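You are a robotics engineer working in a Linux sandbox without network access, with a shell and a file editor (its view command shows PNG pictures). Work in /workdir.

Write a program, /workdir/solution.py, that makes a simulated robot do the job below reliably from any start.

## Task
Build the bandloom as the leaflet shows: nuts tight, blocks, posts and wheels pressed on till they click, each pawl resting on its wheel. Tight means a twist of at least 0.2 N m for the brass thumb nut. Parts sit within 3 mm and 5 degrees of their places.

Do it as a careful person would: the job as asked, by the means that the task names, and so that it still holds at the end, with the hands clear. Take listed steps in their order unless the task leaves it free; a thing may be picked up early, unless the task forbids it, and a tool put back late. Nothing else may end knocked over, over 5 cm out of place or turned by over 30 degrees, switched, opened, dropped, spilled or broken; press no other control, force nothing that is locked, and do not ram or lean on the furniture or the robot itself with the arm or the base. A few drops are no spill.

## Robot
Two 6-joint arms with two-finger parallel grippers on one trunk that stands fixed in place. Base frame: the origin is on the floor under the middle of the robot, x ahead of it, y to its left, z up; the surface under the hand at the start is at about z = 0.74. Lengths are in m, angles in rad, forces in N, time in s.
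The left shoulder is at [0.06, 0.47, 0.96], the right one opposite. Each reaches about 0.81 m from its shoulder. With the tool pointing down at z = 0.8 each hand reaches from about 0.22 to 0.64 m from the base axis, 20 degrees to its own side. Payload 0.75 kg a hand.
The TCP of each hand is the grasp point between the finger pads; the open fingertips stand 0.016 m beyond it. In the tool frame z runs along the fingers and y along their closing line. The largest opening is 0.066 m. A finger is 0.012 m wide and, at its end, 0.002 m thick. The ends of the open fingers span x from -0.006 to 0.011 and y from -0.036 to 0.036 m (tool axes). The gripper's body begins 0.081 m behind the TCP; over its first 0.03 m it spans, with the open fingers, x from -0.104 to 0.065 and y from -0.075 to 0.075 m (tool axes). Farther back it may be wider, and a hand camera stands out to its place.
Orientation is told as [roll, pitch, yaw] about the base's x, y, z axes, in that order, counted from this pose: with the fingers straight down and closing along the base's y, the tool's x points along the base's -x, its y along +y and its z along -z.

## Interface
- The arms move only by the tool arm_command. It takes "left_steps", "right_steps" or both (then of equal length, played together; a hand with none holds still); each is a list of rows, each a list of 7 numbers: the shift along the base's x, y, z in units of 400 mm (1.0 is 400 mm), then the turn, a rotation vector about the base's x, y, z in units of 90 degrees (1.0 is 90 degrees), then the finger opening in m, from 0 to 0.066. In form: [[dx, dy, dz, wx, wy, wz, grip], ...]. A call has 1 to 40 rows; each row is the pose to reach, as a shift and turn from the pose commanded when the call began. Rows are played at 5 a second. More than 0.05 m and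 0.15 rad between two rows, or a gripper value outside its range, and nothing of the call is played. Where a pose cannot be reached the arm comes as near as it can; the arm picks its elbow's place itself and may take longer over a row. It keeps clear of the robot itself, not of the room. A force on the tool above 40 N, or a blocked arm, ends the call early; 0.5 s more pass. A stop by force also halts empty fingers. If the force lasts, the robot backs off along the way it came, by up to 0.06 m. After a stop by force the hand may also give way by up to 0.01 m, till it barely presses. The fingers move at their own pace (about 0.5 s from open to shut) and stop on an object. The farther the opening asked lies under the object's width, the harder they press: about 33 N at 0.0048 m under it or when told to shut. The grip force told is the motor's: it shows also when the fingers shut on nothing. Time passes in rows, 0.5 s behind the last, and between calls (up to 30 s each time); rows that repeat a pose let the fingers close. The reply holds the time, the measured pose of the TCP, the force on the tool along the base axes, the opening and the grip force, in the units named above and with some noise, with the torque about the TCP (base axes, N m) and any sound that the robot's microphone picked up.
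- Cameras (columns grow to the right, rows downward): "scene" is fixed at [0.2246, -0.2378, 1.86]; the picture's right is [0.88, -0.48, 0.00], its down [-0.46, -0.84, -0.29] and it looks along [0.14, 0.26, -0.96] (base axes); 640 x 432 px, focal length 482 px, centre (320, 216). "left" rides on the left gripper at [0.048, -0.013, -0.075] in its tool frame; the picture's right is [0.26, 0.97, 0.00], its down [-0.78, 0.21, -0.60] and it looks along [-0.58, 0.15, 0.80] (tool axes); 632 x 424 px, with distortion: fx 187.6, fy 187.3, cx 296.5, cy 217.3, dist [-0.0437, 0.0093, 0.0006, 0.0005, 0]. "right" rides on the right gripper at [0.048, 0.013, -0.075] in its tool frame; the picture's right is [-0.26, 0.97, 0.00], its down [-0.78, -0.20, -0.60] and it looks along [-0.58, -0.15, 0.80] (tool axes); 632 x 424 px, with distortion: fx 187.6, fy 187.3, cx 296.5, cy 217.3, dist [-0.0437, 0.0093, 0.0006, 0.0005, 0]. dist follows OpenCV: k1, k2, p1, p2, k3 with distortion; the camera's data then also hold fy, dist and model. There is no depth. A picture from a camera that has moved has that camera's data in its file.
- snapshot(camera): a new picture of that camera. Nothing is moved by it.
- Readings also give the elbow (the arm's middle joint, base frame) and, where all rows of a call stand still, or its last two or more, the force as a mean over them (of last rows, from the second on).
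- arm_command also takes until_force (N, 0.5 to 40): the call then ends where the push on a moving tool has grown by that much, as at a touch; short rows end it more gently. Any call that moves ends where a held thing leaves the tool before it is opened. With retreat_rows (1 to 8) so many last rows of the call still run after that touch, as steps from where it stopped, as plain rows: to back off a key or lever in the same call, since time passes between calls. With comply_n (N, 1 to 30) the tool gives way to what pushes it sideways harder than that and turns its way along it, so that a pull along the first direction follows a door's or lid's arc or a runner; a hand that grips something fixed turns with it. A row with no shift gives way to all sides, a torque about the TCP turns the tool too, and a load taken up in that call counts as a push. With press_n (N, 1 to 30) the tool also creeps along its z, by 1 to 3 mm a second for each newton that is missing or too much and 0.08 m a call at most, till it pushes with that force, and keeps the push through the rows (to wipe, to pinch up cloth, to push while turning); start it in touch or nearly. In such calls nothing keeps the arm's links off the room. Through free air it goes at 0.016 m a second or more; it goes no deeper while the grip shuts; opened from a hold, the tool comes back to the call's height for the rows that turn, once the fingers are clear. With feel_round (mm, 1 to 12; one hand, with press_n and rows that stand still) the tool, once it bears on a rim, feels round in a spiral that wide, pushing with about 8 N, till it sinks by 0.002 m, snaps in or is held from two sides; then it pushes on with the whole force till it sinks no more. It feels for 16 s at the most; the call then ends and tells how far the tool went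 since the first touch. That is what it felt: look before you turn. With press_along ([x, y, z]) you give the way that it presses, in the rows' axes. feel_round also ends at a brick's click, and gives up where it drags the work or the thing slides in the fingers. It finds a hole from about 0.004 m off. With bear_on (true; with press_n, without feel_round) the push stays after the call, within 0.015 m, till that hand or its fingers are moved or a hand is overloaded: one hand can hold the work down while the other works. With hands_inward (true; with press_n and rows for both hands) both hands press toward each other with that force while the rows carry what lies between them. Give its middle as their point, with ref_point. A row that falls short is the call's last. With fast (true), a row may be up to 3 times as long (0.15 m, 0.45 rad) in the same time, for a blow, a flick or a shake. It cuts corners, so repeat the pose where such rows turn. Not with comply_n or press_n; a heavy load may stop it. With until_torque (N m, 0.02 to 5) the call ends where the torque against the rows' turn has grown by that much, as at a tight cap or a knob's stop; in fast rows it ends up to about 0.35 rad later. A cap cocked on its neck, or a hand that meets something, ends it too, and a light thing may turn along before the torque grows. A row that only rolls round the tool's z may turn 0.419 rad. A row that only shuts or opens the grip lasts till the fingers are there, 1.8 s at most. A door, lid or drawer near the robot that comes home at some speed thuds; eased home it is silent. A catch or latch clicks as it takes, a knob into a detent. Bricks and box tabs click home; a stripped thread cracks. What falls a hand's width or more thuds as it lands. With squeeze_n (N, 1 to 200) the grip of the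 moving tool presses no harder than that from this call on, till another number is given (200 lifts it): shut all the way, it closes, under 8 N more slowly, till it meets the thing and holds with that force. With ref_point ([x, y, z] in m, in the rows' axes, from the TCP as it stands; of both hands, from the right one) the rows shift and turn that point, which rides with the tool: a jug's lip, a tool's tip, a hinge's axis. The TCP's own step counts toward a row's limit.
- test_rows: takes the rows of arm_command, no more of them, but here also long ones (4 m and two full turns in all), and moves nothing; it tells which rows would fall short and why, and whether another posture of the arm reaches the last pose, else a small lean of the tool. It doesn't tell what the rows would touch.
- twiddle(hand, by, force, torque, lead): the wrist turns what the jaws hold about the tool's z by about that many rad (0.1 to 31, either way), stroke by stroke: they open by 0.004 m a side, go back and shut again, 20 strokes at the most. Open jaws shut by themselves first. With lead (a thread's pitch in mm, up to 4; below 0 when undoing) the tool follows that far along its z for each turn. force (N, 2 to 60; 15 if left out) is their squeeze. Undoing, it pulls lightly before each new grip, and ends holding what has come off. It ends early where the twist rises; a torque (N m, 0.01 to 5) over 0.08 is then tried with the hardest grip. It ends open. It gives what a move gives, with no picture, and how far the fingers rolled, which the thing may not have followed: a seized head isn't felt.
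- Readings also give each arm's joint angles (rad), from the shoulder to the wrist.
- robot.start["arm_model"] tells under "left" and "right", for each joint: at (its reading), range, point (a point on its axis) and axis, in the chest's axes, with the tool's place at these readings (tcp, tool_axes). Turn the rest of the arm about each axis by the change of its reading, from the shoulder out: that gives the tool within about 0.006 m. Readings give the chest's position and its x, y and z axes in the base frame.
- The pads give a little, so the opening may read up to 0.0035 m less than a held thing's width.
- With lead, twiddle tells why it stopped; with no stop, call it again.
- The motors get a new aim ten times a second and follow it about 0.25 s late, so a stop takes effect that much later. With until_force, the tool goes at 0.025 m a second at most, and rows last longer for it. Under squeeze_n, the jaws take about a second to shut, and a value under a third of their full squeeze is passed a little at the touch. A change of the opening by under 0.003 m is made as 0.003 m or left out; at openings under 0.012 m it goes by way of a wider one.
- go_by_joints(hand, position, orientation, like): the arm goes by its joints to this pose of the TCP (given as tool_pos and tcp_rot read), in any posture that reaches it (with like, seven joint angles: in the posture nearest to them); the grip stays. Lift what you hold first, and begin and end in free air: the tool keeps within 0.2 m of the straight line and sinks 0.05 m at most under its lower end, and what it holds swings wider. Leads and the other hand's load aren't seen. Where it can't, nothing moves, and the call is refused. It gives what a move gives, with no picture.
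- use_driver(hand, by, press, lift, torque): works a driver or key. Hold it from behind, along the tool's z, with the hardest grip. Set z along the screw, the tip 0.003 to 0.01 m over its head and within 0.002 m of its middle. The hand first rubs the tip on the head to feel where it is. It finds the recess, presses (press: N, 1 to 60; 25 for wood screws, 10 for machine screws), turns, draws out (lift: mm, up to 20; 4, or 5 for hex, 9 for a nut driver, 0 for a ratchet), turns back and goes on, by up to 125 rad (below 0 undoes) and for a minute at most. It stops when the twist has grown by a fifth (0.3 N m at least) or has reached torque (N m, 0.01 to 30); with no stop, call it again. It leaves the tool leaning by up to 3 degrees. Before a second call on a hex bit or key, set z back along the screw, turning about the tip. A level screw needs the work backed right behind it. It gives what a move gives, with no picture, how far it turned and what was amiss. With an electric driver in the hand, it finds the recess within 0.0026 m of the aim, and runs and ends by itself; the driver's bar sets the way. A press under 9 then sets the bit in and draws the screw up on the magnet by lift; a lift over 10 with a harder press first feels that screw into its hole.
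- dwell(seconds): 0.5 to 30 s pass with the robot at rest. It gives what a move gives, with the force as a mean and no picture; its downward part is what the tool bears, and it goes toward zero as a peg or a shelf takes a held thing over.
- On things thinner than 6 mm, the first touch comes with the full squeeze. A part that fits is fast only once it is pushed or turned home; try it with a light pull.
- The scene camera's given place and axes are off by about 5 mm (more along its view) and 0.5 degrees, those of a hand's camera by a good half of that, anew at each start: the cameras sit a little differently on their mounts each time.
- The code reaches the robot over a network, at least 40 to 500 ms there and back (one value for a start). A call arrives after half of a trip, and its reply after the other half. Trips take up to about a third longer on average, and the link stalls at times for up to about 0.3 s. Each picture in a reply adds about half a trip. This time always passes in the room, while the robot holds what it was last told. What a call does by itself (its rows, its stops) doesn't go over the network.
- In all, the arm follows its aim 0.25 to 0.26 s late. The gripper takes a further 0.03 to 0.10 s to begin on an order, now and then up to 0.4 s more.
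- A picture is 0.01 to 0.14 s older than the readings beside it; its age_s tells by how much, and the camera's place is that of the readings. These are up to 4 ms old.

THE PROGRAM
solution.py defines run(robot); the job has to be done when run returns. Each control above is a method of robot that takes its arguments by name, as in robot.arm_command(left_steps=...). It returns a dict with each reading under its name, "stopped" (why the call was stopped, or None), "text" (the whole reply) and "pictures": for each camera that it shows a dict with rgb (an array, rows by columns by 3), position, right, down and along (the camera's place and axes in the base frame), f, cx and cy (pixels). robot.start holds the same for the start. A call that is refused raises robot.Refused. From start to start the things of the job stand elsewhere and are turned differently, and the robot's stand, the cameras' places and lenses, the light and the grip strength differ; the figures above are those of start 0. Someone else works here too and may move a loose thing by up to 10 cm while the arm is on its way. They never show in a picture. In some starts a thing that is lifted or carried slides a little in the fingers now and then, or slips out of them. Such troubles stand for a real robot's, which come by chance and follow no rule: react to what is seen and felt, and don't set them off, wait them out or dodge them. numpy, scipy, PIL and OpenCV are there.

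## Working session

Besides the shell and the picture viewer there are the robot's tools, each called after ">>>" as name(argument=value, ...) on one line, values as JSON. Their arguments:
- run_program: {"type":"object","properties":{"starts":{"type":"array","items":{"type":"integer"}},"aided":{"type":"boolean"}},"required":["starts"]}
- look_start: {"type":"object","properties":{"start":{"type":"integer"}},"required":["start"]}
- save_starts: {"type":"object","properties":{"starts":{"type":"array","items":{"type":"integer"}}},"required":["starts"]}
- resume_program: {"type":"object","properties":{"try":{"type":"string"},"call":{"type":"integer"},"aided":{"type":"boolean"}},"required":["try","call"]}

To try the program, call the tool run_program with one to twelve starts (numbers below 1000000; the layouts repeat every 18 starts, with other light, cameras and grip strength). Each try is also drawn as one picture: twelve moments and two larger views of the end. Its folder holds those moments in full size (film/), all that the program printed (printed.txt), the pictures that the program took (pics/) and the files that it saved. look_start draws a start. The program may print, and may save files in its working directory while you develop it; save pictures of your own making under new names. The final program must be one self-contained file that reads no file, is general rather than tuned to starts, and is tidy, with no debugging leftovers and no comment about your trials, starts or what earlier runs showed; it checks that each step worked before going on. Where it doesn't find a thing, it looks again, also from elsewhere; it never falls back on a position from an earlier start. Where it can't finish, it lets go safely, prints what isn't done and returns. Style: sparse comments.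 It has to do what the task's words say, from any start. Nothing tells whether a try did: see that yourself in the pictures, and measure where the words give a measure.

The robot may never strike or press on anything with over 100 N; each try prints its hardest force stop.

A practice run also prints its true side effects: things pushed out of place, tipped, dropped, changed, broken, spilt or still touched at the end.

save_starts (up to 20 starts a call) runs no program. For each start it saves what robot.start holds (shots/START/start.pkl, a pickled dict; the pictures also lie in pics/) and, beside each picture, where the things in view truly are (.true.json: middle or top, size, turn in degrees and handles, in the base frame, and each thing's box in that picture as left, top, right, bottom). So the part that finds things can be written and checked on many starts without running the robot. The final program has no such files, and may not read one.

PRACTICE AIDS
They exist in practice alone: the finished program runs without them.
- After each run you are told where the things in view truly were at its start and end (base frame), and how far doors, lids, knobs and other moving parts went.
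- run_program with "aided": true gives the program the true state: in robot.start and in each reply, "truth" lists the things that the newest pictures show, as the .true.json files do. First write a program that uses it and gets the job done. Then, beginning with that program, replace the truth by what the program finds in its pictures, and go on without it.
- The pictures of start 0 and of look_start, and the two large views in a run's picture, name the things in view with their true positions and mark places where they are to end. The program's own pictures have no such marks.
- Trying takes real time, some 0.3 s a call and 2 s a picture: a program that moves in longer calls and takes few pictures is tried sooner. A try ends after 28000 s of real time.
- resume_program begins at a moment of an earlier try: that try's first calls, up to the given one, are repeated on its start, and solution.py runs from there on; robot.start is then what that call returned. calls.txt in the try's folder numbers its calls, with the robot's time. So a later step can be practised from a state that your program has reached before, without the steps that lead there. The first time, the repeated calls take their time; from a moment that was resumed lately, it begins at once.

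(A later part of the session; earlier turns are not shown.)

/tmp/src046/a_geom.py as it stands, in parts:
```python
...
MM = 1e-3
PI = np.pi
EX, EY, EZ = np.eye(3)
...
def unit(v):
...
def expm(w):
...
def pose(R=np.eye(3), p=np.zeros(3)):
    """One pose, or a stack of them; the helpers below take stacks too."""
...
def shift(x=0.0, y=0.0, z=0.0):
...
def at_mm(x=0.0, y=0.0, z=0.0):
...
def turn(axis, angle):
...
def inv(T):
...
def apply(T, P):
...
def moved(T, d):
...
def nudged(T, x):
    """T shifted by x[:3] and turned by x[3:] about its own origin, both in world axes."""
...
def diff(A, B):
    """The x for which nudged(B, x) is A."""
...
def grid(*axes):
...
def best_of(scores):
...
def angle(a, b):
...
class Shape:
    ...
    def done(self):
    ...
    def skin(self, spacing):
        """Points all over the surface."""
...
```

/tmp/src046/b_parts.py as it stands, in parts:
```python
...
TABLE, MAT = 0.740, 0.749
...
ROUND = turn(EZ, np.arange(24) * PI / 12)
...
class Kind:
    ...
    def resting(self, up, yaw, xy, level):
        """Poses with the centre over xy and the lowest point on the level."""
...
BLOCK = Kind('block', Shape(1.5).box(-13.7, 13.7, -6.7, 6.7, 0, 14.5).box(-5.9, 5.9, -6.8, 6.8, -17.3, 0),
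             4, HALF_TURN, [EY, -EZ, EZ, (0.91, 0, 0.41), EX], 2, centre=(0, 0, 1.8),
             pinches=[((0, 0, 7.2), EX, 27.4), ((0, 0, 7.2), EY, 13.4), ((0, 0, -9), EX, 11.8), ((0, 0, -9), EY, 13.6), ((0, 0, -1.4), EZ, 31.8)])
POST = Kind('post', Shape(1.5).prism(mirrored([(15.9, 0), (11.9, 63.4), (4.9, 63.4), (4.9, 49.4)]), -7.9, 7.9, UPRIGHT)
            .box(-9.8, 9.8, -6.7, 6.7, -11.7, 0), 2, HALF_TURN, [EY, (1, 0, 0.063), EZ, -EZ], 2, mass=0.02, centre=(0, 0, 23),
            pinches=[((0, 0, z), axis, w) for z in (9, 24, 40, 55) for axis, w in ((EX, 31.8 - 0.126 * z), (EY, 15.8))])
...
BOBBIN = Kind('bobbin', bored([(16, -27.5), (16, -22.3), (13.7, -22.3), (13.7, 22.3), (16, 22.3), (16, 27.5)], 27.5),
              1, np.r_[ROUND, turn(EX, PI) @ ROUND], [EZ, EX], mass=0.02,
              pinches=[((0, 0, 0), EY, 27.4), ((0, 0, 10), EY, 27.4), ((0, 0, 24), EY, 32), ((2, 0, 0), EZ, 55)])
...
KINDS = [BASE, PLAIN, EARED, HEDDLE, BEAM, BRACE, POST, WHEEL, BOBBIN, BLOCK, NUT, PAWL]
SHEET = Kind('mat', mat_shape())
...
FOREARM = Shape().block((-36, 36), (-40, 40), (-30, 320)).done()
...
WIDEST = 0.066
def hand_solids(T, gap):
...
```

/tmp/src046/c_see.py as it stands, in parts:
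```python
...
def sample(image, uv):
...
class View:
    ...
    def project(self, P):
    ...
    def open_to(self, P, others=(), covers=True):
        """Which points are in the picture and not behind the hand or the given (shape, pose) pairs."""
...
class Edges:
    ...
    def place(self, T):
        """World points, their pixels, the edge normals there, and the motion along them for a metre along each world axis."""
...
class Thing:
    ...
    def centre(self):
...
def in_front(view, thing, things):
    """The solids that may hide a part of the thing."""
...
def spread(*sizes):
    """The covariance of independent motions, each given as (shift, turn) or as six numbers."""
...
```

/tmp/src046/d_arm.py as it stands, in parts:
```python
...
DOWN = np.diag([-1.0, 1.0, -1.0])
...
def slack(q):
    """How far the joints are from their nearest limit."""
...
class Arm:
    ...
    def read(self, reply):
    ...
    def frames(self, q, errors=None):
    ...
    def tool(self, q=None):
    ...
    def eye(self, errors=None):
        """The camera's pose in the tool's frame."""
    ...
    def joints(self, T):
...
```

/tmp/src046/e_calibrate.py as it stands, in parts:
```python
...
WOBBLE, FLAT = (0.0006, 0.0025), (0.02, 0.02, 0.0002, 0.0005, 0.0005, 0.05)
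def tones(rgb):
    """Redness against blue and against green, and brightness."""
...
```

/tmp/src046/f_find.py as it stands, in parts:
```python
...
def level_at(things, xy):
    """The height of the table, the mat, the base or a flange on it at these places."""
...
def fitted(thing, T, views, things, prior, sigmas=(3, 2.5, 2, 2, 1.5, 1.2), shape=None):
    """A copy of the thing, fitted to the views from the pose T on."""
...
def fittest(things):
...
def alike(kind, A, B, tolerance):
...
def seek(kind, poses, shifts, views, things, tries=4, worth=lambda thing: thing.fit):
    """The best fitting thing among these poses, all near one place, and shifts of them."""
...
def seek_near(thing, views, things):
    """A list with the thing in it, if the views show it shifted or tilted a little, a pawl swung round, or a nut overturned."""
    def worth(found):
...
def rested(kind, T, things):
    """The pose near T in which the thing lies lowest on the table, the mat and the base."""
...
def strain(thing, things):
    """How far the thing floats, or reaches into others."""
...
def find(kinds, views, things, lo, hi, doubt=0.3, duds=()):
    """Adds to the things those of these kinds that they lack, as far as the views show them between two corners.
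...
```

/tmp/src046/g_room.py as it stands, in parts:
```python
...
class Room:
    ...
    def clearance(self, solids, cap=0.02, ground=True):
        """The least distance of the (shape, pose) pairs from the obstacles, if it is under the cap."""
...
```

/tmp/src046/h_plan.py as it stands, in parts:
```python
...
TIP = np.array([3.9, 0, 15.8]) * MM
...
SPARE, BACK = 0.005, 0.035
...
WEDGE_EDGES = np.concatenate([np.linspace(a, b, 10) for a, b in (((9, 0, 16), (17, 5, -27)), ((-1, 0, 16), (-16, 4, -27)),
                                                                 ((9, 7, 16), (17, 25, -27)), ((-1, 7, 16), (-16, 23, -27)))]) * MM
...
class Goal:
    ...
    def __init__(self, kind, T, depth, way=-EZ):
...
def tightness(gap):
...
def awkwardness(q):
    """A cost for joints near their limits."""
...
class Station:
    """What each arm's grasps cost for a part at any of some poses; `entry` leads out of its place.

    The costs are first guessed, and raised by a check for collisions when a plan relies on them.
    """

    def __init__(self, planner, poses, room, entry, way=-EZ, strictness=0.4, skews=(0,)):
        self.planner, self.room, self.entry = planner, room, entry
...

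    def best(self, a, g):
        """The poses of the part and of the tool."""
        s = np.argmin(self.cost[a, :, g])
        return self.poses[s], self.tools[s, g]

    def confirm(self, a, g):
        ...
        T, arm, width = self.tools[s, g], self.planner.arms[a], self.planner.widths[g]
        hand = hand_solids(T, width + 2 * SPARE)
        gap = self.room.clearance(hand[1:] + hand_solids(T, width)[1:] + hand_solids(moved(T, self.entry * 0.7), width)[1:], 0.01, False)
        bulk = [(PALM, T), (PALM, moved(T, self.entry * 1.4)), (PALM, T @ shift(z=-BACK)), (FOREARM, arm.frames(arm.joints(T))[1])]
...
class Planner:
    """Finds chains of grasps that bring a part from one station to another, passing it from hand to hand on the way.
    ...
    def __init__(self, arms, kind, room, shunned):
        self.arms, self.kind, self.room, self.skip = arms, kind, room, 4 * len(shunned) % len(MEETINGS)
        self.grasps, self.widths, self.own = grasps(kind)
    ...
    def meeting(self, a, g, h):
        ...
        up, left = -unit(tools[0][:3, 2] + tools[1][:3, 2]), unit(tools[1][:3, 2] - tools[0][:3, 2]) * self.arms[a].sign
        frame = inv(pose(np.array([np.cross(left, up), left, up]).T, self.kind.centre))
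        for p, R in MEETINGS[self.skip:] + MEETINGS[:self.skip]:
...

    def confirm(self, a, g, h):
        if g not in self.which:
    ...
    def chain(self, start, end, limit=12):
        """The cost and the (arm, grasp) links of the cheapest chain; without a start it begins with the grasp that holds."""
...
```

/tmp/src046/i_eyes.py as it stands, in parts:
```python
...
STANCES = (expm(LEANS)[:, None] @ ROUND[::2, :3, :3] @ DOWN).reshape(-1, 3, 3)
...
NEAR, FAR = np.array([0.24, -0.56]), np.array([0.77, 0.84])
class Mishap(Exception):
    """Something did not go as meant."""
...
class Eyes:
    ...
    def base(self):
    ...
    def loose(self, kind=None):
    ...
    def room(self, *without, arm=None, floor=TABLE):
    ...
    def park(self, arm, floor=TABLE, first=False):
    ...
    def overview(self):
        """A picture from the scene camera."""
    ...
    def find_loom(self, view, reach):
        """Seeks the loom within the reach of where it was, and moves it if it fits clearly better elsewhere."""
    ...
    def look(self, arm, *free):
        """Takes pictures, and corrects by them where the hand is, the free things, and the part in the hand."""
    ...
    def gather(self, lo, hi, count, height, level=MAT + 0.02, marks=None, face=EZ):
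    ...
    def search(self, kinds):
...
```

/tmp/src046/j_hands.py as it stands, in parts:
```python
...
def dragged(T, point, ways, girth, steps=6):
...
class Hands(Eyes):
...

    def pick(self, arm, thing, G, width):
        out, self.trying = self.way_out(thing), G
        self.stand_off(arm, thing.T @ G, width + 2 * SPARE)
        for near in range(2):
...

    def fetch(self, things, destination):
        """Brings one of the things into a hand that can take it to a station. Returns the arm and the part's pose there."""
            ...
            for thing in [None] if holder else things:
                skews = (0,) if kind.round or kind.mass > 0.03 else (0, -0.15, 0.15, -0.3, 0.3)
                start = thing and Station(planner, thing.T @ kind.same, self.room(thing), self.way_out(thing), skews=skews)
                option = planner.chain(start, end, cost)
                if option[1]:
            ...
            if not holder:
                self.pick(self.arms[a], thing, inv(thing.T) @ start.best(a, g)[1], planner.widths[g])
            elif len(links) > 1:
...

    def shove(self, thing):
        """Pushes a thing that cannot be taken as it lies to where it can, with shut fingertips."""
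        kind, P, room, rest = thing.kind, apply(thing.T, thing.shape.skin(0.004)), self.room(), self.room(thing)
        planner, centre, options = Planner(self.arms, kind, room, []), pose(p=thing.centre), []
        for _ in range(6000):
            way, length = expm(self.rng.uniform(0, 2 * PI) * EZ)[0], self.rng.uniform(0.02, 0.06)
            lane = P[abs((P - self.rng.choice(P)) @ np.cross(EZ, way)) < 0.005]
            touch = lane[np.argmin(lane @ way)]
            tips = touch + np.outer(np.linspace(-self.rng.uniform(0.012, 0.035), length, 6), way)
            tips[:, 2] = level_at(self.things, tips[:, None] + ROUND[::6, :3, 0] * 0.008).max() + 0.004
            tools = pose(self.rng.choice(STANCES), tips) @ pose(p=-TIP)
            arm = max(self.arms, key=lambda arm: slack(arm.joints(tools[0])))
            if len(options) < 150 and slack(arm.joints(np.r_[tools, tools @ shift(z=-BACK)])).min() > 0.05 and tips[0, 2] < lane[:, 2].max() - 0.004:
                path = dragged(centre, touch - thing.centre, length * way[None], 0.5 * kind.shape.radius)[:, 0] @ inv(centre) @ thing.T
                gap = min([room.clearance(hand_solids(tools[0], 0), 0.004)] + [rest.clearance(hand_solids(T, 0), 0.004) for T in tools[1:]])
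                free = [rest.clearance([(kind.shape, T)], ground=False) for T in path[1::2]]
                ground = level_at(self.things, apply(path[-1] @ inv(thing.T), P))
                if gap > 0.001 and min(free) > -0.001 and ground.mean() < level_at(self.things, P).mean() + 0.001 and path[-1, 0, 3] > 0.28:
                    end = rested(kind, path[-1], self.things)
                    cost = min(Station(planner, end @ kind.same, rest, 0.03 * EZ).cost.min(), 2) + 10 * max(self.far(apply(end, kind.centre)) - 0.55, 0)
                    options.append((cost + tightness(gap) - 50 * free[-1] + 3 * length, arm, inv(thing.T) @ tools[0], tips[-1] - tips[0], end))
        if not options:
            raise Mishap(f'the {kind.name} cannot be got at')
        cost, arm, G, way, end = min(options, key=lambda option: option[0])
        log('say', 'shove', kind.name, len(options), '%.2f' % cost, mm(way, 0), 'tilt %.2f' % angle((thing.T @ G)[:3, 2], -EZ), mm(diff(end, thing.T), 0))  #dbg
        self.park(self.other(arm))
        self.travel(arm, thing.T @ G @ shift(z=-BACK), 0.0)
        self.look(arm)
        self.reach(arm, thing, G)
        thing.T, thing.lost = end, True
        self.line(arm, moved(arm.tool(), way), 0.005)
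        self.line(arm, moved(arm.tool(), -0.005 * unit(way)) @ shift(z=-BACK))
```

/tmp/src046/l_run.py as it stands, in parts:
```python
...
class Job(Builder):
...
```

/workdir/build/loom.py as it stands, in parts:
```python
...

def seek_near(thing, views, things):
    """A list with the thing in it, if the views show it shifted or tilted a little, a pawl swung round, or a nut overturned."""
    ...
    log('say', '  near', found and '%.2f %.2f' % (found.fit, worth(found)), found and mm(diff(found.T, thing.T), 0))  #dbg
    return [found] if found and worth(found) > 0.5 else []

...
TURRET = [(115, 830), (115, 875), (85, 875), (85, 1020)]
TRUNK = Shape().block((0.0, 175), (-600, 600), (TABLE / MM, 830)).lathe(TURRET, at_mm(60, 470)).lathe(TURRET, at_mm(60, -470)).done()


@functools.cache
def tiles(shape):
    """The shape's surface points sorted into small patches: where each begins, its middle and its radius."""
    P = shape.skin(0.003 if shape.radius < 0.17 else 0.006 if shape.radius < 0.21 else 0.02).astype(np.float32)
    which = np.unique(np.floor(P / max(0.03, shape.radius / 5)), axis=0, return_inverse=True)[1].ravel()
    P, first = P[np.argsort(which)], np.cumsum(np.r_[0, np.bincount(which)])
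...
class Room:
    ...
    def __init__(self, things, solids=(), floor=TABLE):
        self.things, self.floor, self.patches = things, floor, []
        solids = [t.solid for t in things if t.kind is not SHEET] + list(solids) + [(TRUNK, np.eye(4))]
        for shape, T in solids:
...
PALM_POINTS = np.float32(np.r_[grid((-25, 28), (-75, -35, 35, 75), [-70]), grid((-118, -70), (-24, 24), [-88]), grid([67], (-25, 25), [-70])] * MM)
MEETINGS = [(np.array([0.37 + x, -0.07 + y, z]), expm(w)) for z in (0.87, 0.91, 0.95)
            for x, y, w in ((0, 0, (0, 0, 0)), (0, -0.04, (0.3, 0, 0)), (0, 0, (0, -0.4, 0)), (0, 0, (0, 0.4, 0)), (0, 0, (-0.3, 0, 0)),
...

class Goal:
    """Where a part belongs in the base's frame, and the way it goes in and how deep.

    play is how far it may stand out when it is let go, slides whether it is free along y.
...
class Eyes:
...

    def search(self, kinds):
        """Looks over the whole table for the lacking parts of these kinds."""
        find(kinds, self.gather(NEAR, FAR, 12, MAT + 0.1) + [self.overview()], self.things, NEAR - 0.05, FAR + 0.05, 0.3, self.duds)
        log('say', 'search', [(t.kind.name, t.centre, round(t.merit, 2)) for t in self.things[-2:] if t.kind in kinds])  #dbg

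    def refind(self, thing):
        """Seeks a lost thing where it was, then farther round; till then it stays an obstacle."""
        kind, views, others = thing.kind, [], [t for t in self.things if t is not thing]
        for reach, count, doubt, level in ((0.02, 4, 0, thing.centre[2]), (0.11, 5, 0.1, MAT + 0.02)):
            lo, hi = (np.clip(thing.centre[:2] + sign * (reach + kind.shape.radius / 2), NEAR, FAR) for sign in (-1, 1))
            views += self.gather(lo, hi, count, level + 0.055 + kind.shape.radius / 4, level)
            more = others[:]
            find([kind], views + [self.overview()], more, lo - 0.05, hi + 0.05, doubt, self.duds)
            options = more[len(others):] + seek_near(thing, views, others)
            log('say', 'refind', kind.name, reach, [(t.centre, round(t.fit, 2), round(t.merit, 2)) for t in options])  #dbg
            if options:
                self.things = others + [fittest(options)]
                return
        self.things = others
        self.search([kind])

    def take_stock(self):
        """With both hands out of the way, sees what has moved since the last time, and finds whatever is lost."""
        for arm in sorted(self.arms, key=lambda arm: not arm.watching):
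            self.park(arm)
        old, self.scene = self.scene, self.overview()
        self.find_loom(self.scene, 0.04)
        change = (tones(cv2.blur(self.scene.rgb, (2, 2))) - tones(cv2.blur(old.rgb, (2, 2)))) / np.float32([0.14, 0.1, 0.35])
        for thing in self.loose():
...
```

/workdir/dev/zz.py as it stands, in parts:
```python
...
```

```bash
cd /workdir; cat > /tmp/e1.py <<'E'
import sys;sys.path.insert(0,'dev')
from ed import *
# mat tracking
span('i_eyes','    def take_stock(self):',None,'''    def follow_mat(self):
        """If the mat has slid, moves it with all that rests on it."""
        mat = self.things[0]
        found = fitted(mat, mat.T, [self.scene], self.things, spread(FLAT), (6, 4, 3, 2, 1.5, 1.2))
        if found.fit > 0.55 and not alike(SHEET, found.T, mat.T, 0.0018):
            log('say', '  mat slid', mm(diff(found.T, mat.T)))  #dbg
            motion = found.T @ inv(mat.T)
            for thing in [t for t in self.things if not t.in_hand and level_at([mat], t.centre) > TABLE]:
                thing.T = motion @ thing.T

    def take_stock(self):
        """With both hands out of the way, sees what has moved since the last time, and finds whatever is lost."""
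        def tones_at(view, P):
            return tones(sample(cv2.blur(view.rgb, (2, 2)), view.project(P))) / (0.14, 0.1, 0.35)

        for arm in sorted(self.arms, key=lambda arm: not arm.watching):
            self.park(arm)
        old, self.scene, before = self.scene, self.overview(), {t: t.T for t in self.still}
        self.follow_mat()
        self.find_loom(self.scene, 0.04)
        for thing in [t for t in self.loose() if t in before]:
            P, Q = (apply(T, thing.shape.skin(0.004)) for T in (thing.T, before[thing]))
            shown = self.scene.open_to(P, in_front(old, thing, self.things)) & old.open_to(Q)
            if shown.any() and np.mean(abs(tones_at(self.scene, P[shown]) - tones_at(old, Q[shown])).max(1) > 1) > 0.45:
                thing.lost = True
        for thing in [t for t in self.loose() if t.lost and not self.held]:
            log('say', 'lost', thing.kind.name, thing.centre)  #dbg
            if not self.refind(thing):
                self.search([thing.kind])
        self.still = self.loose()
''')
span('i_eyes','    def search(self, kinds):','    def follow_mat(self):','''    def search(self, kinds):
        """Looks over the whole table for the lacking parts of these kinds; a doubtful find has to bear a closer look."""
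        views = self.gather(NEAR, FAR, 12, MAT + 0.1) + [self.overview()]
        for _ in range(3):
            known = len(self.things)
            find(kinds, views, self.things, NEAR - 0.05, FAR + 0.05, 0.3, self.duds)
            log('say', 'search', [(t.kind.name, t.centre, round(t.merit, 2)) for t in self.things[known:]])  #dbg
            refuted = [t.centre for t in self.things[known:] if t.merit < 0.04 and not self.refind(t, 1)]
            self.duds += refuted * 2
            if not refuted:
                return

    def refind(self, thing, stages=2):
        """Seeks a lost thing where it was, then farther round; till then it stays an obstacle. Tells whether it was found."""
        kind, views, options, others = thing.kind, [], [], [t for t in self.things if t is not thing]
        for reach, count, doubt, level in ((0.02, 4, 0, thing.centre[2]), (0.11, 5, 0.1, MAT + 0.02))[:stages]:
            lo, hi = (np.clip(thing.centre[:2] + sign * (reach + kind.shape.radius / 2), NEAR, FAR) for sign in (-1, 1))
            views += self.gather(lo, hi, count, level + 0.055 + kind.shape.radius / 4, level)
            more = others[:]
            find([kind], views + [self.overview()], more, lo - 0.05, hi + 0.05, doubt, self.duds)
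            options = more[len(others):] + seek_near(thing, views, others, max(0.5 - 0.015 * self.failures, 0.4))
            log('say', 'refind', kind.name, reach, [(t.centre, round(t.fit, 2), round(t.merit, 2)) for t in options])  #dbg
            if options:
                break
        self.things = others + [fittest(options)] if options else others
        return bool(options)

''')
edit('f_find','def seek_near(thing, views, things):','def seek_near(thing, views, things, least):')
edit('f_find','worth(found) > 0.5 else','worth(found) > least else')
# rim
edit('g_room','''    P = shape.skin(0.003 if shape.radius < 0.17 else 0.006 if shape.radius < 0.21 else 0.02).astype(np.float32)
''','''    P = np.float32(RIM if shape is SHEET.shape else shape.skin(0.003 if shape.radius < 0.17 else 0.006 if shape.radius < 0.21 else 0.02))
''')
edit('g_room','''at_mm(60, -470)).done()
''','''at_mm(60, -470)).done()
RIM = SHEET.shape.P[abs(SHEET.shape.P[:, 2] + 0.0015) < 0.0001]
''')
edit('g_room','[t.solid for t in things if t.kind is not SHEET] + list','[t.solid for t in things] + list')
# meetings
span('h_plan','MEETINGS = [','\n\nclass Goal','''SWAYS = expm([(0, 0, 0), (0.3, 0, 0), (0, -0.4, 0), (0, 0.4, 0), (-0.3, 0, 0), (0, 0, 0.4), (0, 0, -0.4)])
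# Where parts are passed on; at best low and far from the table's edge, in case one drops.
MEETINGS = np.array([pose(R, p - 0.13 * R[2, 1].clip(0) * EY) for R in SWAYS[:1] for p in [np.zeros(3)]])
''')
E
grep -n "def edit" -A22 dev/ed.py; grep -n "class Thing" -A22 src/*.py; grep -n "^def tones" -A8 src/*.py;  grep -n "^def sample" -A8 src/*.py; grep -n "FLAT" src/[a-e]*.py; sed -n 1,110p src/a_geom.py
```

```text
1:def edit(f,*pairs):
2-    f='/workdir/'+f;s=open(f).read()
3-    for a,b in zip(pairs[::2],pairs[1::2]):
4-        assert s.count(a)==1,(f,a,s.count(a))
5-        s=s.replace(a,b)
6-    open(f,'w').write(s)
7-def span(f,a,b,new):
8-    f='/workdir/'+f;s=open(f).read();assert s.count(a)==1,(f,a,s.count(a))
9-    i=s.index(a);j=s.index(b,i+1) if b else len(s)
10-    open(f,'w').write(s[:i]+new+s[j:])
src/c_see.py:185:class Thing:
src/c_see.py-186-    def __init__(self, kind, T):
src/c_see.py-187-        self.kind, self.shape, self.T = kind, kind.shape, T
src/c_see.py-188-        self.in_hand, self.lost, self.fit, self.merit = False, False, 1.0, 1.0
src/c_see.py-189-
src/c_see.py-190-    @property
src/c_see.py-191-    def centre(self):
src/c_see.py-192-        return apply(self.T, self.kind.centre)
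src/c_see.py-193-
src/c_see.py-194-    @property
src/c_see.py-195-    def solid(self):
src/c_see.py-196-        return self.shape, self.T
src/c_see.py-197-
src/c_see.py-198-
src/c_see.py-199-def in_front(view, thing, things):
src/c_see.py-200-    """The solids that may hide a part of the thing."""
src/c_see.py-201-    others = [t for t in things if t is not thing and t.kind is not SHEET]
src/c_see.py-202-    rays = np.array([apply(t.T, t.shape.middle) for t in [thing] + others]) - view.T[:3, 3]
src/c_see.py-203-    far, radii = np.linalg.norm(rays, axis=1), np.array([t.shape.radius for t in [thing] + others])
src/c_see.py-204-    cone = np.arcsin(np.minimum(radii / far, 1)) + PI * (radii > far)
src/c_see.py-205-    near = (angle(rays, rays[0]) < cone + cone[0]) & (far - radii < far[0] + radii[0])
src/c_see.py-206-    return [t.solid for t, close in zip(others, near[1:]) if close]
src/c_see.py-207-
src/e_calibrate.py:8:def tones(rgb):
src/e_calibrate.py-9-    """Redness against blue and against green, and brightness."""
src/e_calibrate.py-10-    r, g, b = np.moveaxis(np.log(rgb + np.float32(8)), -1, 0)
src/e_calibrate.py-11-    return np.stack([r - b, r - g, (r + g + b) / 3], -1)
src/e_calibrate.py-12-
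src/e_calibrate.py-13-
src/e_calibrate.py-14-def find_slab(views, kind, level, middle, reach, yaws, inward):
src/e_calibrate.py-15-    """The flat rectangular thing near `middle` whose tones step by `inward` across its rim."""
src/e_calibrate.py-16-    def scores(options, bands):
src/c_see.py:5:def sample(image, uv):
src/c_see.py-6-    uv = np.asarray(uv, np.float32)
src/c_see.py-7-    flat = uv.reshape(-1, 2)
src/c_see.py-8-    flat = np.concatenate([flat, np.zeros((-len(flat) % 256 + 256, 2), np.float32)]).reshape(-1, 256, 2)
src/c_see.py-9-    out = cv2.remap(image, flat, None, cv2.INTER_LINEAR, borderMode=cv2.BORDER_REPLICATE)
src/c_see.py-10-    return out.reshape((-1,) + image.shape[2:])[:uv.size // 2].reshape(uv.shape[:-1] + image.shape[2:]).astype(np.float32)
src/c_see.py-11-
src/c_see.py-12-
src/c_see.py-13-def strength(g):
src/e_calibrate.py:5:WOBBLE, FLAT = (0.0006, 0.0025), (0.02, 0.02, 0.0002, 0.0005, 0.0005, 0.05)
src/e_calibrate.py:111:    prior = block_diag(*priors, spread((0.006, 0.01), *[FLAT if t.kind in (SHEET, PLATE, BASE) else (0.004, 0.05) for t in marks]))
"""Builds the bandloom, passing parts from hand to hand until they lie right for their places.

Parts are found by fitting their edge models to the pictures. Lengths are in metres, shapes are given in millimetres.
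"""
import contextlib
import copy
import functools
import itertools
import re

import cv2
import numpy as np
from scipy.linalg import block_diag
from scipy.optimize import linprog
from scipy.spatial import ConvexHull, KDTree
from scipy.spatial.transform import Rotation

MM = 1e-3
PI = np.pi
EX, EY, EZ = np.eye(3)


# ---------------------------------------------------------------- rigid motions

def unit(v):
    v = np.asarray(v, float)
    return v / np.maximum(np.linalg.norm(v, axis=-1, keepdims=True), 1e-12)


def norm(v):
    return float(np.linalg.norm(v))


def expm(w):
    w = np.array(w, float)
    if w.ndim == 1:
        return cv2.Rodrigues(w)[0]
    return Rotation.from_rotvec(w.reshape(-1, 3)).as_matrix().reshape(w.shape + (3,))


def logm(R):
    return Rotation.from_matrix(R).as_rotvec()


def pose(R=np.eye(3), p=np.zeros(3)):
    """One pose, or a stack of them; the helpers below take stacks too."""
    p = np.asarray(p)
    T = np.zeros(max(R.shape[:-2], p.shape[:-1], key=len) + (4, 4))
    T[..., :3, :3], T[..., :3, 3], T[..., 3, 3] = R, p, 1
    return T


def shift(x=0.0, y=0.0, z=0.0):
    return pose(p=(x, y, z))


def at_mm(x=0.0, y=0.0, z=0.0):
    return shift(x * MM, y * MM, z * MM)


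def turn(axis, angle):
    return pose(expm(np.multiply.outer(angle, axis)))


def inv(T):
    R = np.swapaxes(T[..., :3, :3], -1, -2)
    return pose(R, -(R @ T[..., :3, 3:])[..., 0])


def apply(T, P):
    P = np.asarray(P)
    return P @ np.swapaxes(T[..., :3, :3], -1, -2) + (T[..., :3, 3] if P.ndim == 1 else T[..., None, :3, 3])


def moved(T, d):
    return pose(T[..., :3, :3], T[..., :3, 3] + d)


def nudged(T, x):
    """T shifted by x[:3] and turned by x[3:] about its own origin, both in world axes."""
    return pose(expm(x[..., 3:]) @ T[..., :3, :3], T[..., :3, 3] + x[..., :3])


def diff(A, B):
    """The x for which nudged(B, x) is A."""
    return np.concatenate([A[..., :3, 3] - B[..., :3, 3], logm(A[..., :3, :3] @ np.swapaxes(B[..., :3, :3], -1, -2))], -1)


def between(A, B, s):
    return nudged(A, np.multiply.outer(s, diff(B, A)))


def grid(*axes):
    return np.stack(np.meshgrid(*axes, indexing='ij'), -1).reshape(-1, len(axes))


def best_of(scores):
    return np.unravel_index(np.argmax(scores), np.shape(scores))


def heading(v):
    return float(np.arctan2(v[1], v[0]))


def angle(a, b):
    return np.arccos(np.clip((unit(a) * unit(b)).sum(-1), -1, 1))


def swing(a, b):
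    """The least rotation that takes the direction a to b."""
```

```bash
cd /workdir; python - <<'E'
s=open('/tmp/e1.py').read()
s=s[:s.index('# meetings')]
for n in ('i_eyes','f_find','g_room'): s=s.replace("('%s',"%n,"('src/%s.py',"%n)
exec(s)
span('src/h_plan.py','MEETINGS = [','\n\n\nclass Goal','''# Where a part is passed on: at best low and far from the table's edge, in case it drops.
MEETINGS = np.array([pose(expm(w), (x, -0.07 - 0.04 * (w[0] > 0), z))
                     for x, z in sorted(grid((0.47, 0.42, 0.37), (0.84, 0.87, 0.91, 0.95)), key=lambda place: place[1] - place[0])
                     for w in ((0, 0, 0), (0.3, 0, 0), (0, -0.4, 0), (0, 0.4, 0), (-0.3, 0, 0), (0, 0, 0.4), (0, 0, -0.4))])''')
span('src/h_plan.py','        frame = inv(pose(np.array([np.cross(left, up)','    def confirm(self, a, g, h)','''        poses, pair = MEETINGS @ inv(pose(np.array([np.cross(left, up), left, up]).T, self.kind.centre)), (self.arms[a], self.arms[1 - a])
        poses = poses[np.min([slack(arm.joints(poses @ G @ shift(z=-d))) for arm, G in zip(pair, tools) for d in (0, BACK)], 0) > 0.1]
        for T in np.roll(poses, -self.skip, 0):
            forearms = [(FOREARM, arm.frames(arm.joints(T @ G))[1]) for arm, G in zip(pair, tools)]
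            if self.room.clearance([(shape, T @ U) for shape, U in solids + [(self.kind.shape, np.eye(4))]] + forearms, 0.03) >= 0.03:
                return T, tools[1]
        return None

''')
edit('src/h_plan.py','4 * len(shunned) % len(MEETINGS)','3 * len(shunned)')
# skews with yaw
span('src/h_plan.py','    def __init__(self, planner, poses, room, entry','    def best(self, a, g):','''    def __init__(self, planner, poses, room, entry, way=-EZ, strictness=0.4, skews=np.zeros((1, 2))):
        self.planner, self.room, self.entry = planner, room, entry
        self.poses, (rolls, yaws) = np.tile(poses, (len(skews), 1, 1)), np.repeat(skews, len(poses), 0).T
        tips = self.poses[:, None] @ planner.grasps @ pose(p=TIP)
        self.tools = pose(expm(np.outer(yaws, EZ))[:, None] @ tips[..., :3, :3], tips[..., :3, 3]) @ turn(EX, rolls)[:, None] @ pose(p=-TIP)
        self.gaps = planner.widths + 2 * SPARE + 0.03 * abs(yaws)[:, None]
        self.cost, self.checked = np.full((2,) + self.gaps.shape, np.inf), set()
        s, g = np.nonzero((self.tools[..., 2, 2] < -0.2) & (self.gaps < WIDEST + 0.001))
        T = self.tools[s, g]
        tips = WEDGE_EDGES[::10] + (self.gaps[s, g, None, None] / 2 - SPARE) * EY
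        tips = apply(T, np.concatenate([tips, tips * (1, -1, 1)], 1))
        height = (tips[..., 2] - level_at(room.things, tips)).min(1)
        cost = np.where(height > 0.0005, 0.0003 / height.clip(0.0005, 0.003) - 0.1, np.inf) + strictness * angle(T[:, :3, 2], way) ** 2
        cost += 8 * abs(rolls[s]) + 6 * abs(yaws[s])
        for a, arm in enumerate(planner.arms):
            q = arm.joints(np.array([T, moved(T, entry), T @ shift(z=-BACK)]))
            self.cost[a, s, g] = cost + awkwardness(q).max(0) + np.where(abs(q - q[0]).max((0, 2)) < 1, 0, np.inf)

''')
edit('src/h_plan.py','''        """The poses of the part and of the tool."""
        s = np.argmin(self.cost[a, :, g])
        return self.poses[s], self.tools[s, g]''','''        """The poses of the part and of the tool, and the fingers' opening."""
        s = np.argmin(self.cost[a, :, g])
        return self.poses[s], self.tools[s, g], self.gaps[s, g]''',
'hand = hand_solids(T, width + 2 * SPARE)\n        gap = self.room.clearance(hand[1:] +','hand = hand_solids(T, self.gaps[s, g])\n        gap = self.room.clearance(hand[1:] +',
'''    The costs are first guessed, and raised''','''    skews are rolls about the tool's x and turns about the vertical that the part will follow as the fingers close.
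    The costs are first guessed, and raised''')
edit('src/j_hands.py','''    def pick(self, arm, thing, G, width):
        out, self.trying = self.way_out(thing), G
        self.stand_off(arm, thing.T @ G, width + 2 * SPARE)''','''    def pick(self, arm, thing, T, gap, width):
        out, G = self.way_out(thing), inv(thing.T) @ T
        self.trying = G
        self.stand_off(arm, T, gap)''',
'''                skews = (0,) if kind.round or kind.mass > 0.03 else (0, -0.15, 0.15, -0.3, 0.3)
                start = thing and Station(planner, thing.T @ kind.same, self.room(thing), self.way_out(thing), skews=skews)
''','''                start = thing and self.source(planner, thing, thing.T)
''',
'self.pick(self.arms[a], thing, inv(thing.T) @ start.best(a, g)[1], planner.widths[g])','self.pick(self.arms[a], thing, *start.best(a, g)[1:], planner.widths[g])',
'''    def fetch(self, things, destination):''','''    def source(self, planner, thing, T):
        """The station for taking the thing from the pose T; a light one may be taken askew."""
        rolls = (0,) if thing.kind.round or thing.kind.mass > 0.03 else (0, -0.15, 0.15, -0.3, 0.3)
        yaws = (0, -0.25, 0.25, -0.5, 0.5) if thing.kind in (BLOCK, POST) and (self.failures or self.far(thing.centre) > 0.6) else (0,)
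        return Station(planner, T @ thing.kind.same, self.room(thing), self.way_out(thing), skews=grid(rolls, yaws))

    def fetch(self, things, destination):''')
E
python build.py dev/x_j.py; cd dev; cat > t_far.py <<'E'
# random poses of a small part: how often can it be taken, directly or after shoves
from dry import *
kind={k.name:k for k in KINDS}[sys.argv[1]];n=int(sys.argv[2]);cnt=int(sys.argv[3]);rng=np.random.default_rng(int(sys.argv[4]) if sys.argv[4:] else 0)
job=make(n);job.persist(job.site_base,tries=4)
for goal in job.goals:
    if goal.kind is kind: break
    t=job.loose(goal.kind)[0];t.T=job.base.T@goal.T;job.loom.append(t);goal.done=True
thing=job.loose(kind)[0];job.things=[t for t in job.things if t.kind is not kind or t is thing]
shove0=Builder.shove;loom.HOOKS['mishap']=lambda e:(fails.append(str(e) if isinstance(e,Mishap) else loom.traceback.format_exc()[-300:]),loom.say('MISHAP',e))
def shove(s,t):
    T=t.T;shove0(s,t);f=rng.uniform(.3,1.1);x=diff(t.T,T);c=pose(p=apply(T,kind.centre));d=t.centre-c[:3,3]
    t.T=rested(kind,nudged(c,np.r_[d*rng.uniform(.7,1.1),0,0,x[5]*f])@inv(c)@T,s.things);fails.append('S%.2f'%s.far(t.centre))
Builder.shove=shove;Builder.put_in=(lambda f:f)(Builder.put_in)
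class Done(BaseException): pass
def insert(*a): raise Done
Builder.insert=insert;res=[]
for i in range(cnt):
    while 1:
        p=apply(job.things[0].T,np.r_[rng.uniform(float(os.environ.get('X0',-.2)),.225),rng.uniform(-.5,-.12),0]);up=kind.ups[rng.integers(kind.stands if kind is not BOBBIN else 2)]
        thing.T=rested(kind,kind.resting(up,rng.uniform(0,7),p[:2],level_at(job.things,p)+.002),job.things)
        if strain(thing,job.things)<.001 and job.far(thing.centre)<.70: break
    thing.in_hand=False;fails=[];t0=time.process_time();BUF.truncate(0);BUF.seek(0);p=thing.centre;r=job.far(p);T0=thing.T
    for a in job.arms: a.held=None;a.load=0;a.gap=WIDEST;a.q=a.joints(pose(expm(-1.1*a.sign*EZ)@DOWN,(.18,.23*a.sign,1)))
    try: job.persist(job.place,goal,keep=kind,tries=10);ok='?'
    except Done: ok='ok'
    except Mishap: ok='FAIL'
    res.append(ok);txt=BUF.getvalue();open('/tmp/far%s%d.txt'%(kind.name,i),'w').write(txt)
    if fails or os.environ.get('V'): print(i,ok,mm(apply(inv(job.things[0].T),p)[:2],0),'r %.3f'%r,T0[2,:3].round(1),'%.0fs'%(time.process_time()-t0),[f if len(f)<7 or 'Error' in f else f[:6] for f in fails],flush=True)
print(kind.name,res.count('ok'),'of',cnt)
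E
(X0=.1 timeout 550 python t_far.py post 17 24 > /tmp/o1 2>&1 & X0=.1 timeout 550 python t_far.py block 3 24 > /tmp/o2 2>&1; wait); cat /tmp/o1 /tmp/o2
```

```text
Traceback (most recent call last):
  File "/workdir/dev/t_far.py", line 28, in <module>
    if fails or os.environ.get('V'): print(i,ok,mm(apply(inv(job.things[0].T),p)[:2],0),'r %.3f'%r,T0[2,:3].round(1),'%.0fs'%(time.process_time()-t0),[f if len(f)<7 or 'Error' in f else f[:6] for f in fails],flush=True)
                                                ^^
NameError: name 'mm' is not defined. Did you mean: 'MM'?
Traceback (most recent call last):
  File "/workdir/dev/t_far.py", line 28, in <module>
    if fails or os.environ.get('V'): print(i,ok,mm(apply(inv(job.things[0].T),p)[:2],0),'r %.3f'%r,T0[2,:3].round(1),'%.0fs'%(time.process_time()-t0),[f if len(f)<7 or 'Error' in f else f[:6] for f in fails],flush=True)
                                                ^^
NameError: name 'mm' is not defined. Did you mean: 'MM'?
```

```bash
cd /workdir/dev; sed -i 's/^from dry import \*/from dry import *\nmm=loom.mm/' t_far.py; export OMP_NUM_THREADS=1; (X0=.1 timeout 550 python t_far.py post 17 24 > /tmp/o1 2>&1 & X0=.1 timeout 550 python t_far.py block 3 24 > /tmp/o2 2>&1; wait); cat /tmp/o1 /tmp/o2
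```

```text
3 FAIL 148 -121 r 0.699 [ 1.   0.  -0.1] 36s ['no way', 'the po', 'the po', 'the po', 'the po', 'the po', 'the po', 'the po', 'the po', 'the po']
9 ok 221 -494 r 0.673 [0. 1. 0.] 5s ['no way', 'S0.68', 'no way']
17 FAIL 218 -452 r 0.682 [0. 1. 0.] 36s ['no way', 'S0.69', 'no way', 'S0.70', 'no way', 'S0.71', 'no way', 'the po', 'the po', 'the po', 'the po', 'the po', 'S0.72', 'no way']
post 22 of 24
5 ok 162 -338 r 0.672 [-0.  1. -0.] 9s ['no way', 'S0.70', 'no way']
14 ok 148 -337 r 0.660 [ 0.  0. -1.] 8s ['no way', 'S0.68', 'no way']
17 FAIL 111 -127 r 0.675 [-0.  1. -0.] 43s ['no way', 'the bl', 'the bl', 'the bl', 'the bl', 'the bl', 'the bl', 'the bl', 'the bl', 'the bl']
block 23 of 24
```

```bash
cd /workdir/dev; head -20 /tmp/farblock17.txt | cut -c1-150; cat > t_far2.py <<'E'
from dry import *
mm=loom.mm
kind={k.name:k for k in KINDS}[sys.argv[1]];n=int(sys.argv[2])
job=make(n);job.persist(job.site_base,tries=4)
for goal in job.goals:
    if goal.kind is kind: break
    t=job.loose(goal.kind)[0];t.T=job.base.T@goal.T;job.loom.append(t);goal.done=True
thing=job.loose(kind)[0];job.things=[t for t in job.things if t.kind is not kind or t is thing]
print('base',job.base.T[:2,3],'mat',job.things[0].T[:2,3],[(t.kind.name,mm(apply(inv(job.things[0].T),t.centre)[:2],0)) for t in job.loose()])
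p=apply(job.things[0].T,np.r_[np.array(sys.argv[3:5],float)*MM,0])
for yaw in np.arange(8)*PI/8:
    thing.T=rested(kind,kind.resting(kind.ups[0],yaw,p[:2],level_at(job.things,p)+.002),job.things)
    pl=Planner(job.arms,kind,job.room(),[]);st=job.source(pl,thing,thing.T);c0=st.cost.min();n0=np.isfinite(st.cost).sum()
    for k in range(3000):
        a,g=best_of(-st.cost.min(1))
        if not np.isfinite(st.cost.min()) or st.confirm(a,g): break
    print('%.2f'%yaw,'r %.3f'%job.far(thing.centre),'guess %.2f'%c0,n0,'true %.2f'%st.cost.min(),k,'tilt %.2f'%angle(st.best(a,g)[1][:3,2],-EZ))
E
python t_far2.py block 3 111 -127; python t_far2.py post 17 218 -452
```

```text
[0] plan block 12.0 []
[0] MISHAP no way to move the block
[0] plan block 12.0 []
[0] aside [0.5472 0.4646 0.    ] 1000 46 46 1000 50 45 45 45 50 1000 46 46 [0.86 0.86 0.86 0.86 0.86 0.86 0.86 0.86 0.86 0.86 0.86 0.86]
[0] plan block 12.0 []
[0] MISHAP the block cannot be got at
[0] plan block 12.0 []
[0] aside [0.5472 0.4646 0.    ] 1000 46 46 1000 50 45 45 45 50 1000 46 46 [0.86 0.86 0.86 0.86 0.86 0.86 0.86 0.86 0.86 0.86 0.86 0.86]
[0] plan block 12.0 []
[0] MISHAP the block cannot be got at
[0] plan block 12.0 []
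[0] aside [0.5472 0.4646 0.    ] 1000 46 46 1000 50 45 45 45 50 1000 46 46 [0.86 0.86 0.86 0.86 0.86 0.86 0.86 0.86 0.86 0.86 0.86 0.86]
[0] plan block 12.0 []
[0] MISHAP the block cannot be got at
[0] plan block 12.0 []
[0] aside [0.5472 0.4646 0.    ] 1000 46 46 1000 50 45 45 45 50 1000 46 46 [0.86 0.86 0.86 0.86 0.86 0.86 0.86 0.86 0.86 0.86 0.86 0.86]
[0] plan block 12.0 []
[0] MISHAP the block cannot be got at
[0] plan block 12.0 []
[0] aside [0.5472 0.4646 0.    ] 1000 46 46 1000 50 45 45 45 50 1000 46 46 [0.86 0.86 0.86 0.86 0.86 0.86 0.86 0.86 0.86 0.86 0.86 0.86]
base [0.4734 0.2138] mat [0.4874 0.1896] [('block', '-73 -312'), ('heddle', '61 207'), ('bobbin', '-13 -408'), ('wheel', '-168 -281'), ('post', '188 -451'), ('pawl', '-131 -354'), ('wheel', '-183 -43'), ('post', '84 -440'), ('pawl', '116 -327')]
0.00 r 0.675 guess 0.58 41 true inf 41 tilt 1.56
0.39 r 0.675 guess 0.37 50 true inf 50 tilt 1.56
0.79 r 0.675 guess 0.27 45 true inf 45 tilt 1.56
1.18 r 0.675 guess 0.22 50 true inf 50 tilt 1.56
1.57 r 0.675 guess 0.47 50 true inf 50 tilt 1.56
1.96 r 0.675 guess 0.69 26 true inf 26 tilt 1.56
2.36 r 0.675 guess 0.39 14 true inf 14 tilt 1.56
2.75 r 0.675 guess 0.33 13 true inf 13 tilt 1.56
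base [0.4708 0.2039] mat [0.4874 0.1947] [('heddle', '60 208'), ('bobbin', '-13 -408'), ('post', '60 380')]
0.00 r 0.682 guess 5.15 5 true inf 5 tilt 1.57
0.39 r 0.682 guess inf 0 true inf 0 tilt 1.57
0.79 r 0.682 guess 3.86 12 true inf 12 tilt 1.57
1.18 r 0.682 guess 1.84 52 true 2.26 12 tilt 0.54
1.57 r 0.682 guess 0.38 63 true 0.45 4 tilt 0.52
1.96 r 0.682 guess 0.32 86 true 0.32 1 tilt 0.52
2.36 r 0.682 guess 0.39 56 true 0.43 2 tilt 0.79
2.75 r 0.682 guess 2.16 47 true 2.23 2 tilt 0.79
```

```bash
cd /workdir; cat > /tmp/e2.py <<'E'
import sys;sys.path.insert(0,'dev')
from ed import *
span('src/j_hands.py','    def shove(self, thing):',"        if not options:\n            raise Mishap(f'the {kind.name} cannot",'''    def shove(self, thing):
        """Pushes a thing that cannot be taken as it lies to where it can, with shut fingertips."""
        def trouble(T):
            """What a grasp would cost there, or else somewhat nearer."""
            inward = min((arm.shoulder - T[:3, 3] for arm in self.arms), key=norm) * (1, 1, 0)
            steps = np.arange(5) * 0.025
            station = Station(planner, (moved(T, np.outer(steps, unit(inward)))[:, None] @ kind.same).reshape(-1, 4, 4), rest, 0.03 * EZ)
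            return min((station.cost.min((0, 2)).reshape(5, -1).min(1) + 30 * steps).min(), 4) + 20 * max(self.far(apply(T, kind.centre)) - 0.55, 0)

        kind, P, room, rest = thing.kind, apply(thing.T, thing.shape.skin(0.004)), self.room(), self.room(thing)
        planner, centre, options = Planner(self.arms, kind, room, []), pose(p=thing.centre), []
        for _ in range(9000):
            way, length = expm(self.rng.uniform(0, 2 * PI) * EZ)[0], self.rng.uniform(0.015, 0.06)
            across = (P - self.rng.choice(P)) @ np.cross(EZ, way)
            lane = P[abs(across) < 0.005]
            touch = lane[np.argmin(lane @ way)]
            tips = touch + np.outer(np.linspace(-self.rng.uniform(0.012, 0.035), length, 6), way)
            tips[:, 2] = level_at(self.things, tips[:, None] + ROUND[::6, :3, 0] * 0.008).max() + 0.004
            tools = pose(self.rng.choice(STANCES), tips) @ pose(p=-TIP)
            arm = max(self.arms, key=lambda arm: slack(arm.joints(tools[0])))
            if len(options) < 150 and slack(arm.joints(np.r_[tools, tools @ shift(z=-BACK)])).min() > 0.05 and tips[0, 2] < lane[:, 2].max() - 0.002:
                path = dragged(centre, touch - thing.centre, length * way[None], 0.6 * kind.shape.radius)[:, 0] @ inv(centre) @ thing.T
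                gap = min([room.clearance(hand_solids(tools[0], 0), 0.004)] + [rest.clearance(hand_solids(T, 0), 0.004) for T in tools[1:]])
                free = [rest.clearance([(kind.shape, T)], ground=False) for T in (thing.T, *path[1::2])]
                ground = level_at(self.things, apply(path[-1] @ inv(thing.T), P))
                if gap > 0.001 and min(free) > min(free[0], 0) - 0.001 and ground.mean() < level_at(self.things, P).mean() + 0.001 and path[-1, 0, 3] > 0.28:
                    end = rested(kind, path[-1], self.things)
                    glancing = max(((P - touch) @ way)[abs(across - side) < 0.003].min(initial=0.02) for side in (-0.008, 0.008))
                    cost = (trouble(end) + trouble(rested(kind, path[3], self.things))) / 2 + tightness(gap) + 30 * glancing - 50 * free[-1] + 3 * length
                    options.append((cost, arm, inv(thing.T) @ tools[0], tips[-1] - tips[0], end))
''')
E
python /tmp/e2.py; python build.py dev/x_j.py; cd dev; cat > t_p.py <<'E'
# t_p.py RUN:start:n kind : plan the next goal from a logged state
from z import *
loom.HOOKS.pop('look')
for a in sys.argv[1:]:
    run,s,n=a.split(':');job,v=look(run+':'+s,int(n))
    for arm in job.arms:
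        if arm.held: t=arm.held;t.in_hand=False;g=next(g for g in job.goals if not g.done);g.done=True;t.T=job.base.T@g.T;job.loom.append(t)
        arm.held=None;arm.load=0;arm.bias=np.eye(4)
    goal=next(g for g in job.goals if not g.done and not g.thing);job.failures=0
    for thing in job.loose(goal.kind):
        t0=time.process_time();pl=Planner(job.arms,goal.kind,job.room(),[]);st=job.source(pl,thing,thing.T);c,l=pl.chain(st,goal.station(pl,job.base,job.room()))
        print(a,goal.kind.name,thing.centre,'r %.3f'%job.far(thing.centre),'%.1f'%c,['LR'[a]+'%.0f'%(pl.widths[g]/MM) for a,g in l],'%.1fs'%(time.process_time()-t0))
        if l:
            a_,g=l[0];s_=np.argmin(st.cost[a_,:,g]);print('   start cost %.2f'%st.cost[a_,s_,g],'gap',st.gaps[s_,g],'skew idx',s_//len(thing.kind.same),[pl.meetings[p[0],p[1],q[1]][0][:3,3] for p,q in zip(l,l[1:])])
E
ls ../runs/046_start53/look13[6-9]* ../runs/046_start54/look13[2-4]* | cut -d/ -f3- | tr '\n' ' '; grep -n "plan pawl" ../runs/046_start50/trace.txt | head -4; grep "MISHAP" ../runs/046_start50/trace.txt | head
```

```text
046_start53/look1363.pkl 046_start53/look1365.pkl 046_start53/look1370.pkl 046_start53/look1378.pkl 046_start54/look1320.pkl 046_start54/look1325.pkl 046_start54/look1333.pkl 813:[1318] plan pawl 4.7 ['R17', 'L12']
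823:[1330] plan pawl 4.1 ['R16', 'L12']
829:[1344] plan pawl 2.2 ['L11']
872:[1406] plan pawl 6.1 ['R17', 'L12']
[321] MISHAP the eared side does not go in
[531] MISHAP the nut does not come tight
[601] MISHAP the fingers missed the nut
[1408] MISHAP the pawl is not where it was
[1426] MISHAP the right arm stopped: something is in its way
[1451] MISHAP the fingers missed the pawl
[1469] MISHAP the right arm stopped: something is in its way
[1488] MISHAP the right arm stopped: something is in its way
[1508] MISHAP the right arm stopped: something is in its way
[1528] MISHAP the right arm stopped: something is in its way
```

```bash
cd /workdir/dev; python t_p.py 46:53:1378 46:54:1333 46:50:1408; export OMP_NUM_THREADS=1; (X0=.1 timeout 500 python t_far.py post 17 24 > /tmp/o1 2>&1 & timeout 500 python t_far.py pawl 14 30 > /tmp/o2 2>&1; wait); cat /tmp/o1 /tmp/o2
```

```text
46:53:1378 post [ 0.682  -0.2322  0.7515] r 0.666 inf [] 2.2s
46:54:1333 post [ 0.67   -0.3279  0.7543] r 0.626 6.7 ['R27', 'L16'] 0.3s
   start cost 3.88 gap 0.05176 skew idx 3 [array([ 0.4745, -0.0899,  0.8994])]
46:50:1408 pawl [ 0.3107 -0.3367  0.7444] r 0.284 inf [] 0.1s
3 FAIL 148 -121 r 0.699 [ 1.   0.  -0.1] 51s ['no way', 'the po', 'the po', 'the po', 'the po', 'the po', 'the po', 'the po', 'the po', 'the po']
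9 ok 221 -494 r 0.673 [0. 1. 0.] 9s ['no way', 'S0.68', 'no way']
17 FAIL 218 -452 r 0.682 [0. 1. 0.] 48s ['no way', 'S0.69', 'no way', 'S0.71', 'no way', 'the po', 'the po', 'the po', 'the po', 'the po', 'the po', 'the po']
post 22 of 24
3 ok -37 -121 r 0.589 [ 0.  0. -1.] 42s ['no way', 'S0.59', 'no way', 'S0.58', 'no way']
10 ok 194 -333 r 0.664 [0. 0. 1.] 27s ['no way', 'S0.67', 'no way', 'S0.67', 'no way', 'S0.67', 'no way', 'S0.68', 'no way']
11 FAIL 102 -146 r 0.674 [0. 0. 1.] 48s ['no way', 'S0.70', 'no way', 'the pa', 'the pa', 'S0.71', 'no way', 'the pa', 'the pa', 'the pa', 'the pa', 'the pa']
18 ok 144 -287 r 0.636 [ 0.  0. -1.] 12s ['no way', 'S0.61', 'no way']
19 FAIL 66 -136 r 0.653 [ 0.4  0.  -0.9] 54s ['no way', 'S0.66', 'no way', 'S0.67', 'no way', 'S0.68', 'no way', 'S0.68', 'no way', 'the pa', 'the pa', 'the pa', 'the pa', 'the pa']
pawl 28 of 30
```

```bash
cd /workdir/dev; ls ../runs/046_start50/look14* | cut -d/ -f4 | tr '\n' ' '; R=90 W=420 python zz.py 46:50:1408 46:50:1424 46:53:1378; grep -h "plan pawl\|MISHAP" ../runs/*_start32/trace.txt ../runs/*_start14/trace.txt | cut -c1-80 | tail -22
```

```text
look1408.pkl look1422.pkl look1424.pkl look1442.pkl look1444.pkl look1465.pkl look1467.pkl look1484.pkl look1486.pkl grep: ../runs/*_start32/trace.txt: No such file or directory
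grep: ../runs/*_start14/trace.txt: No such file or directory
```

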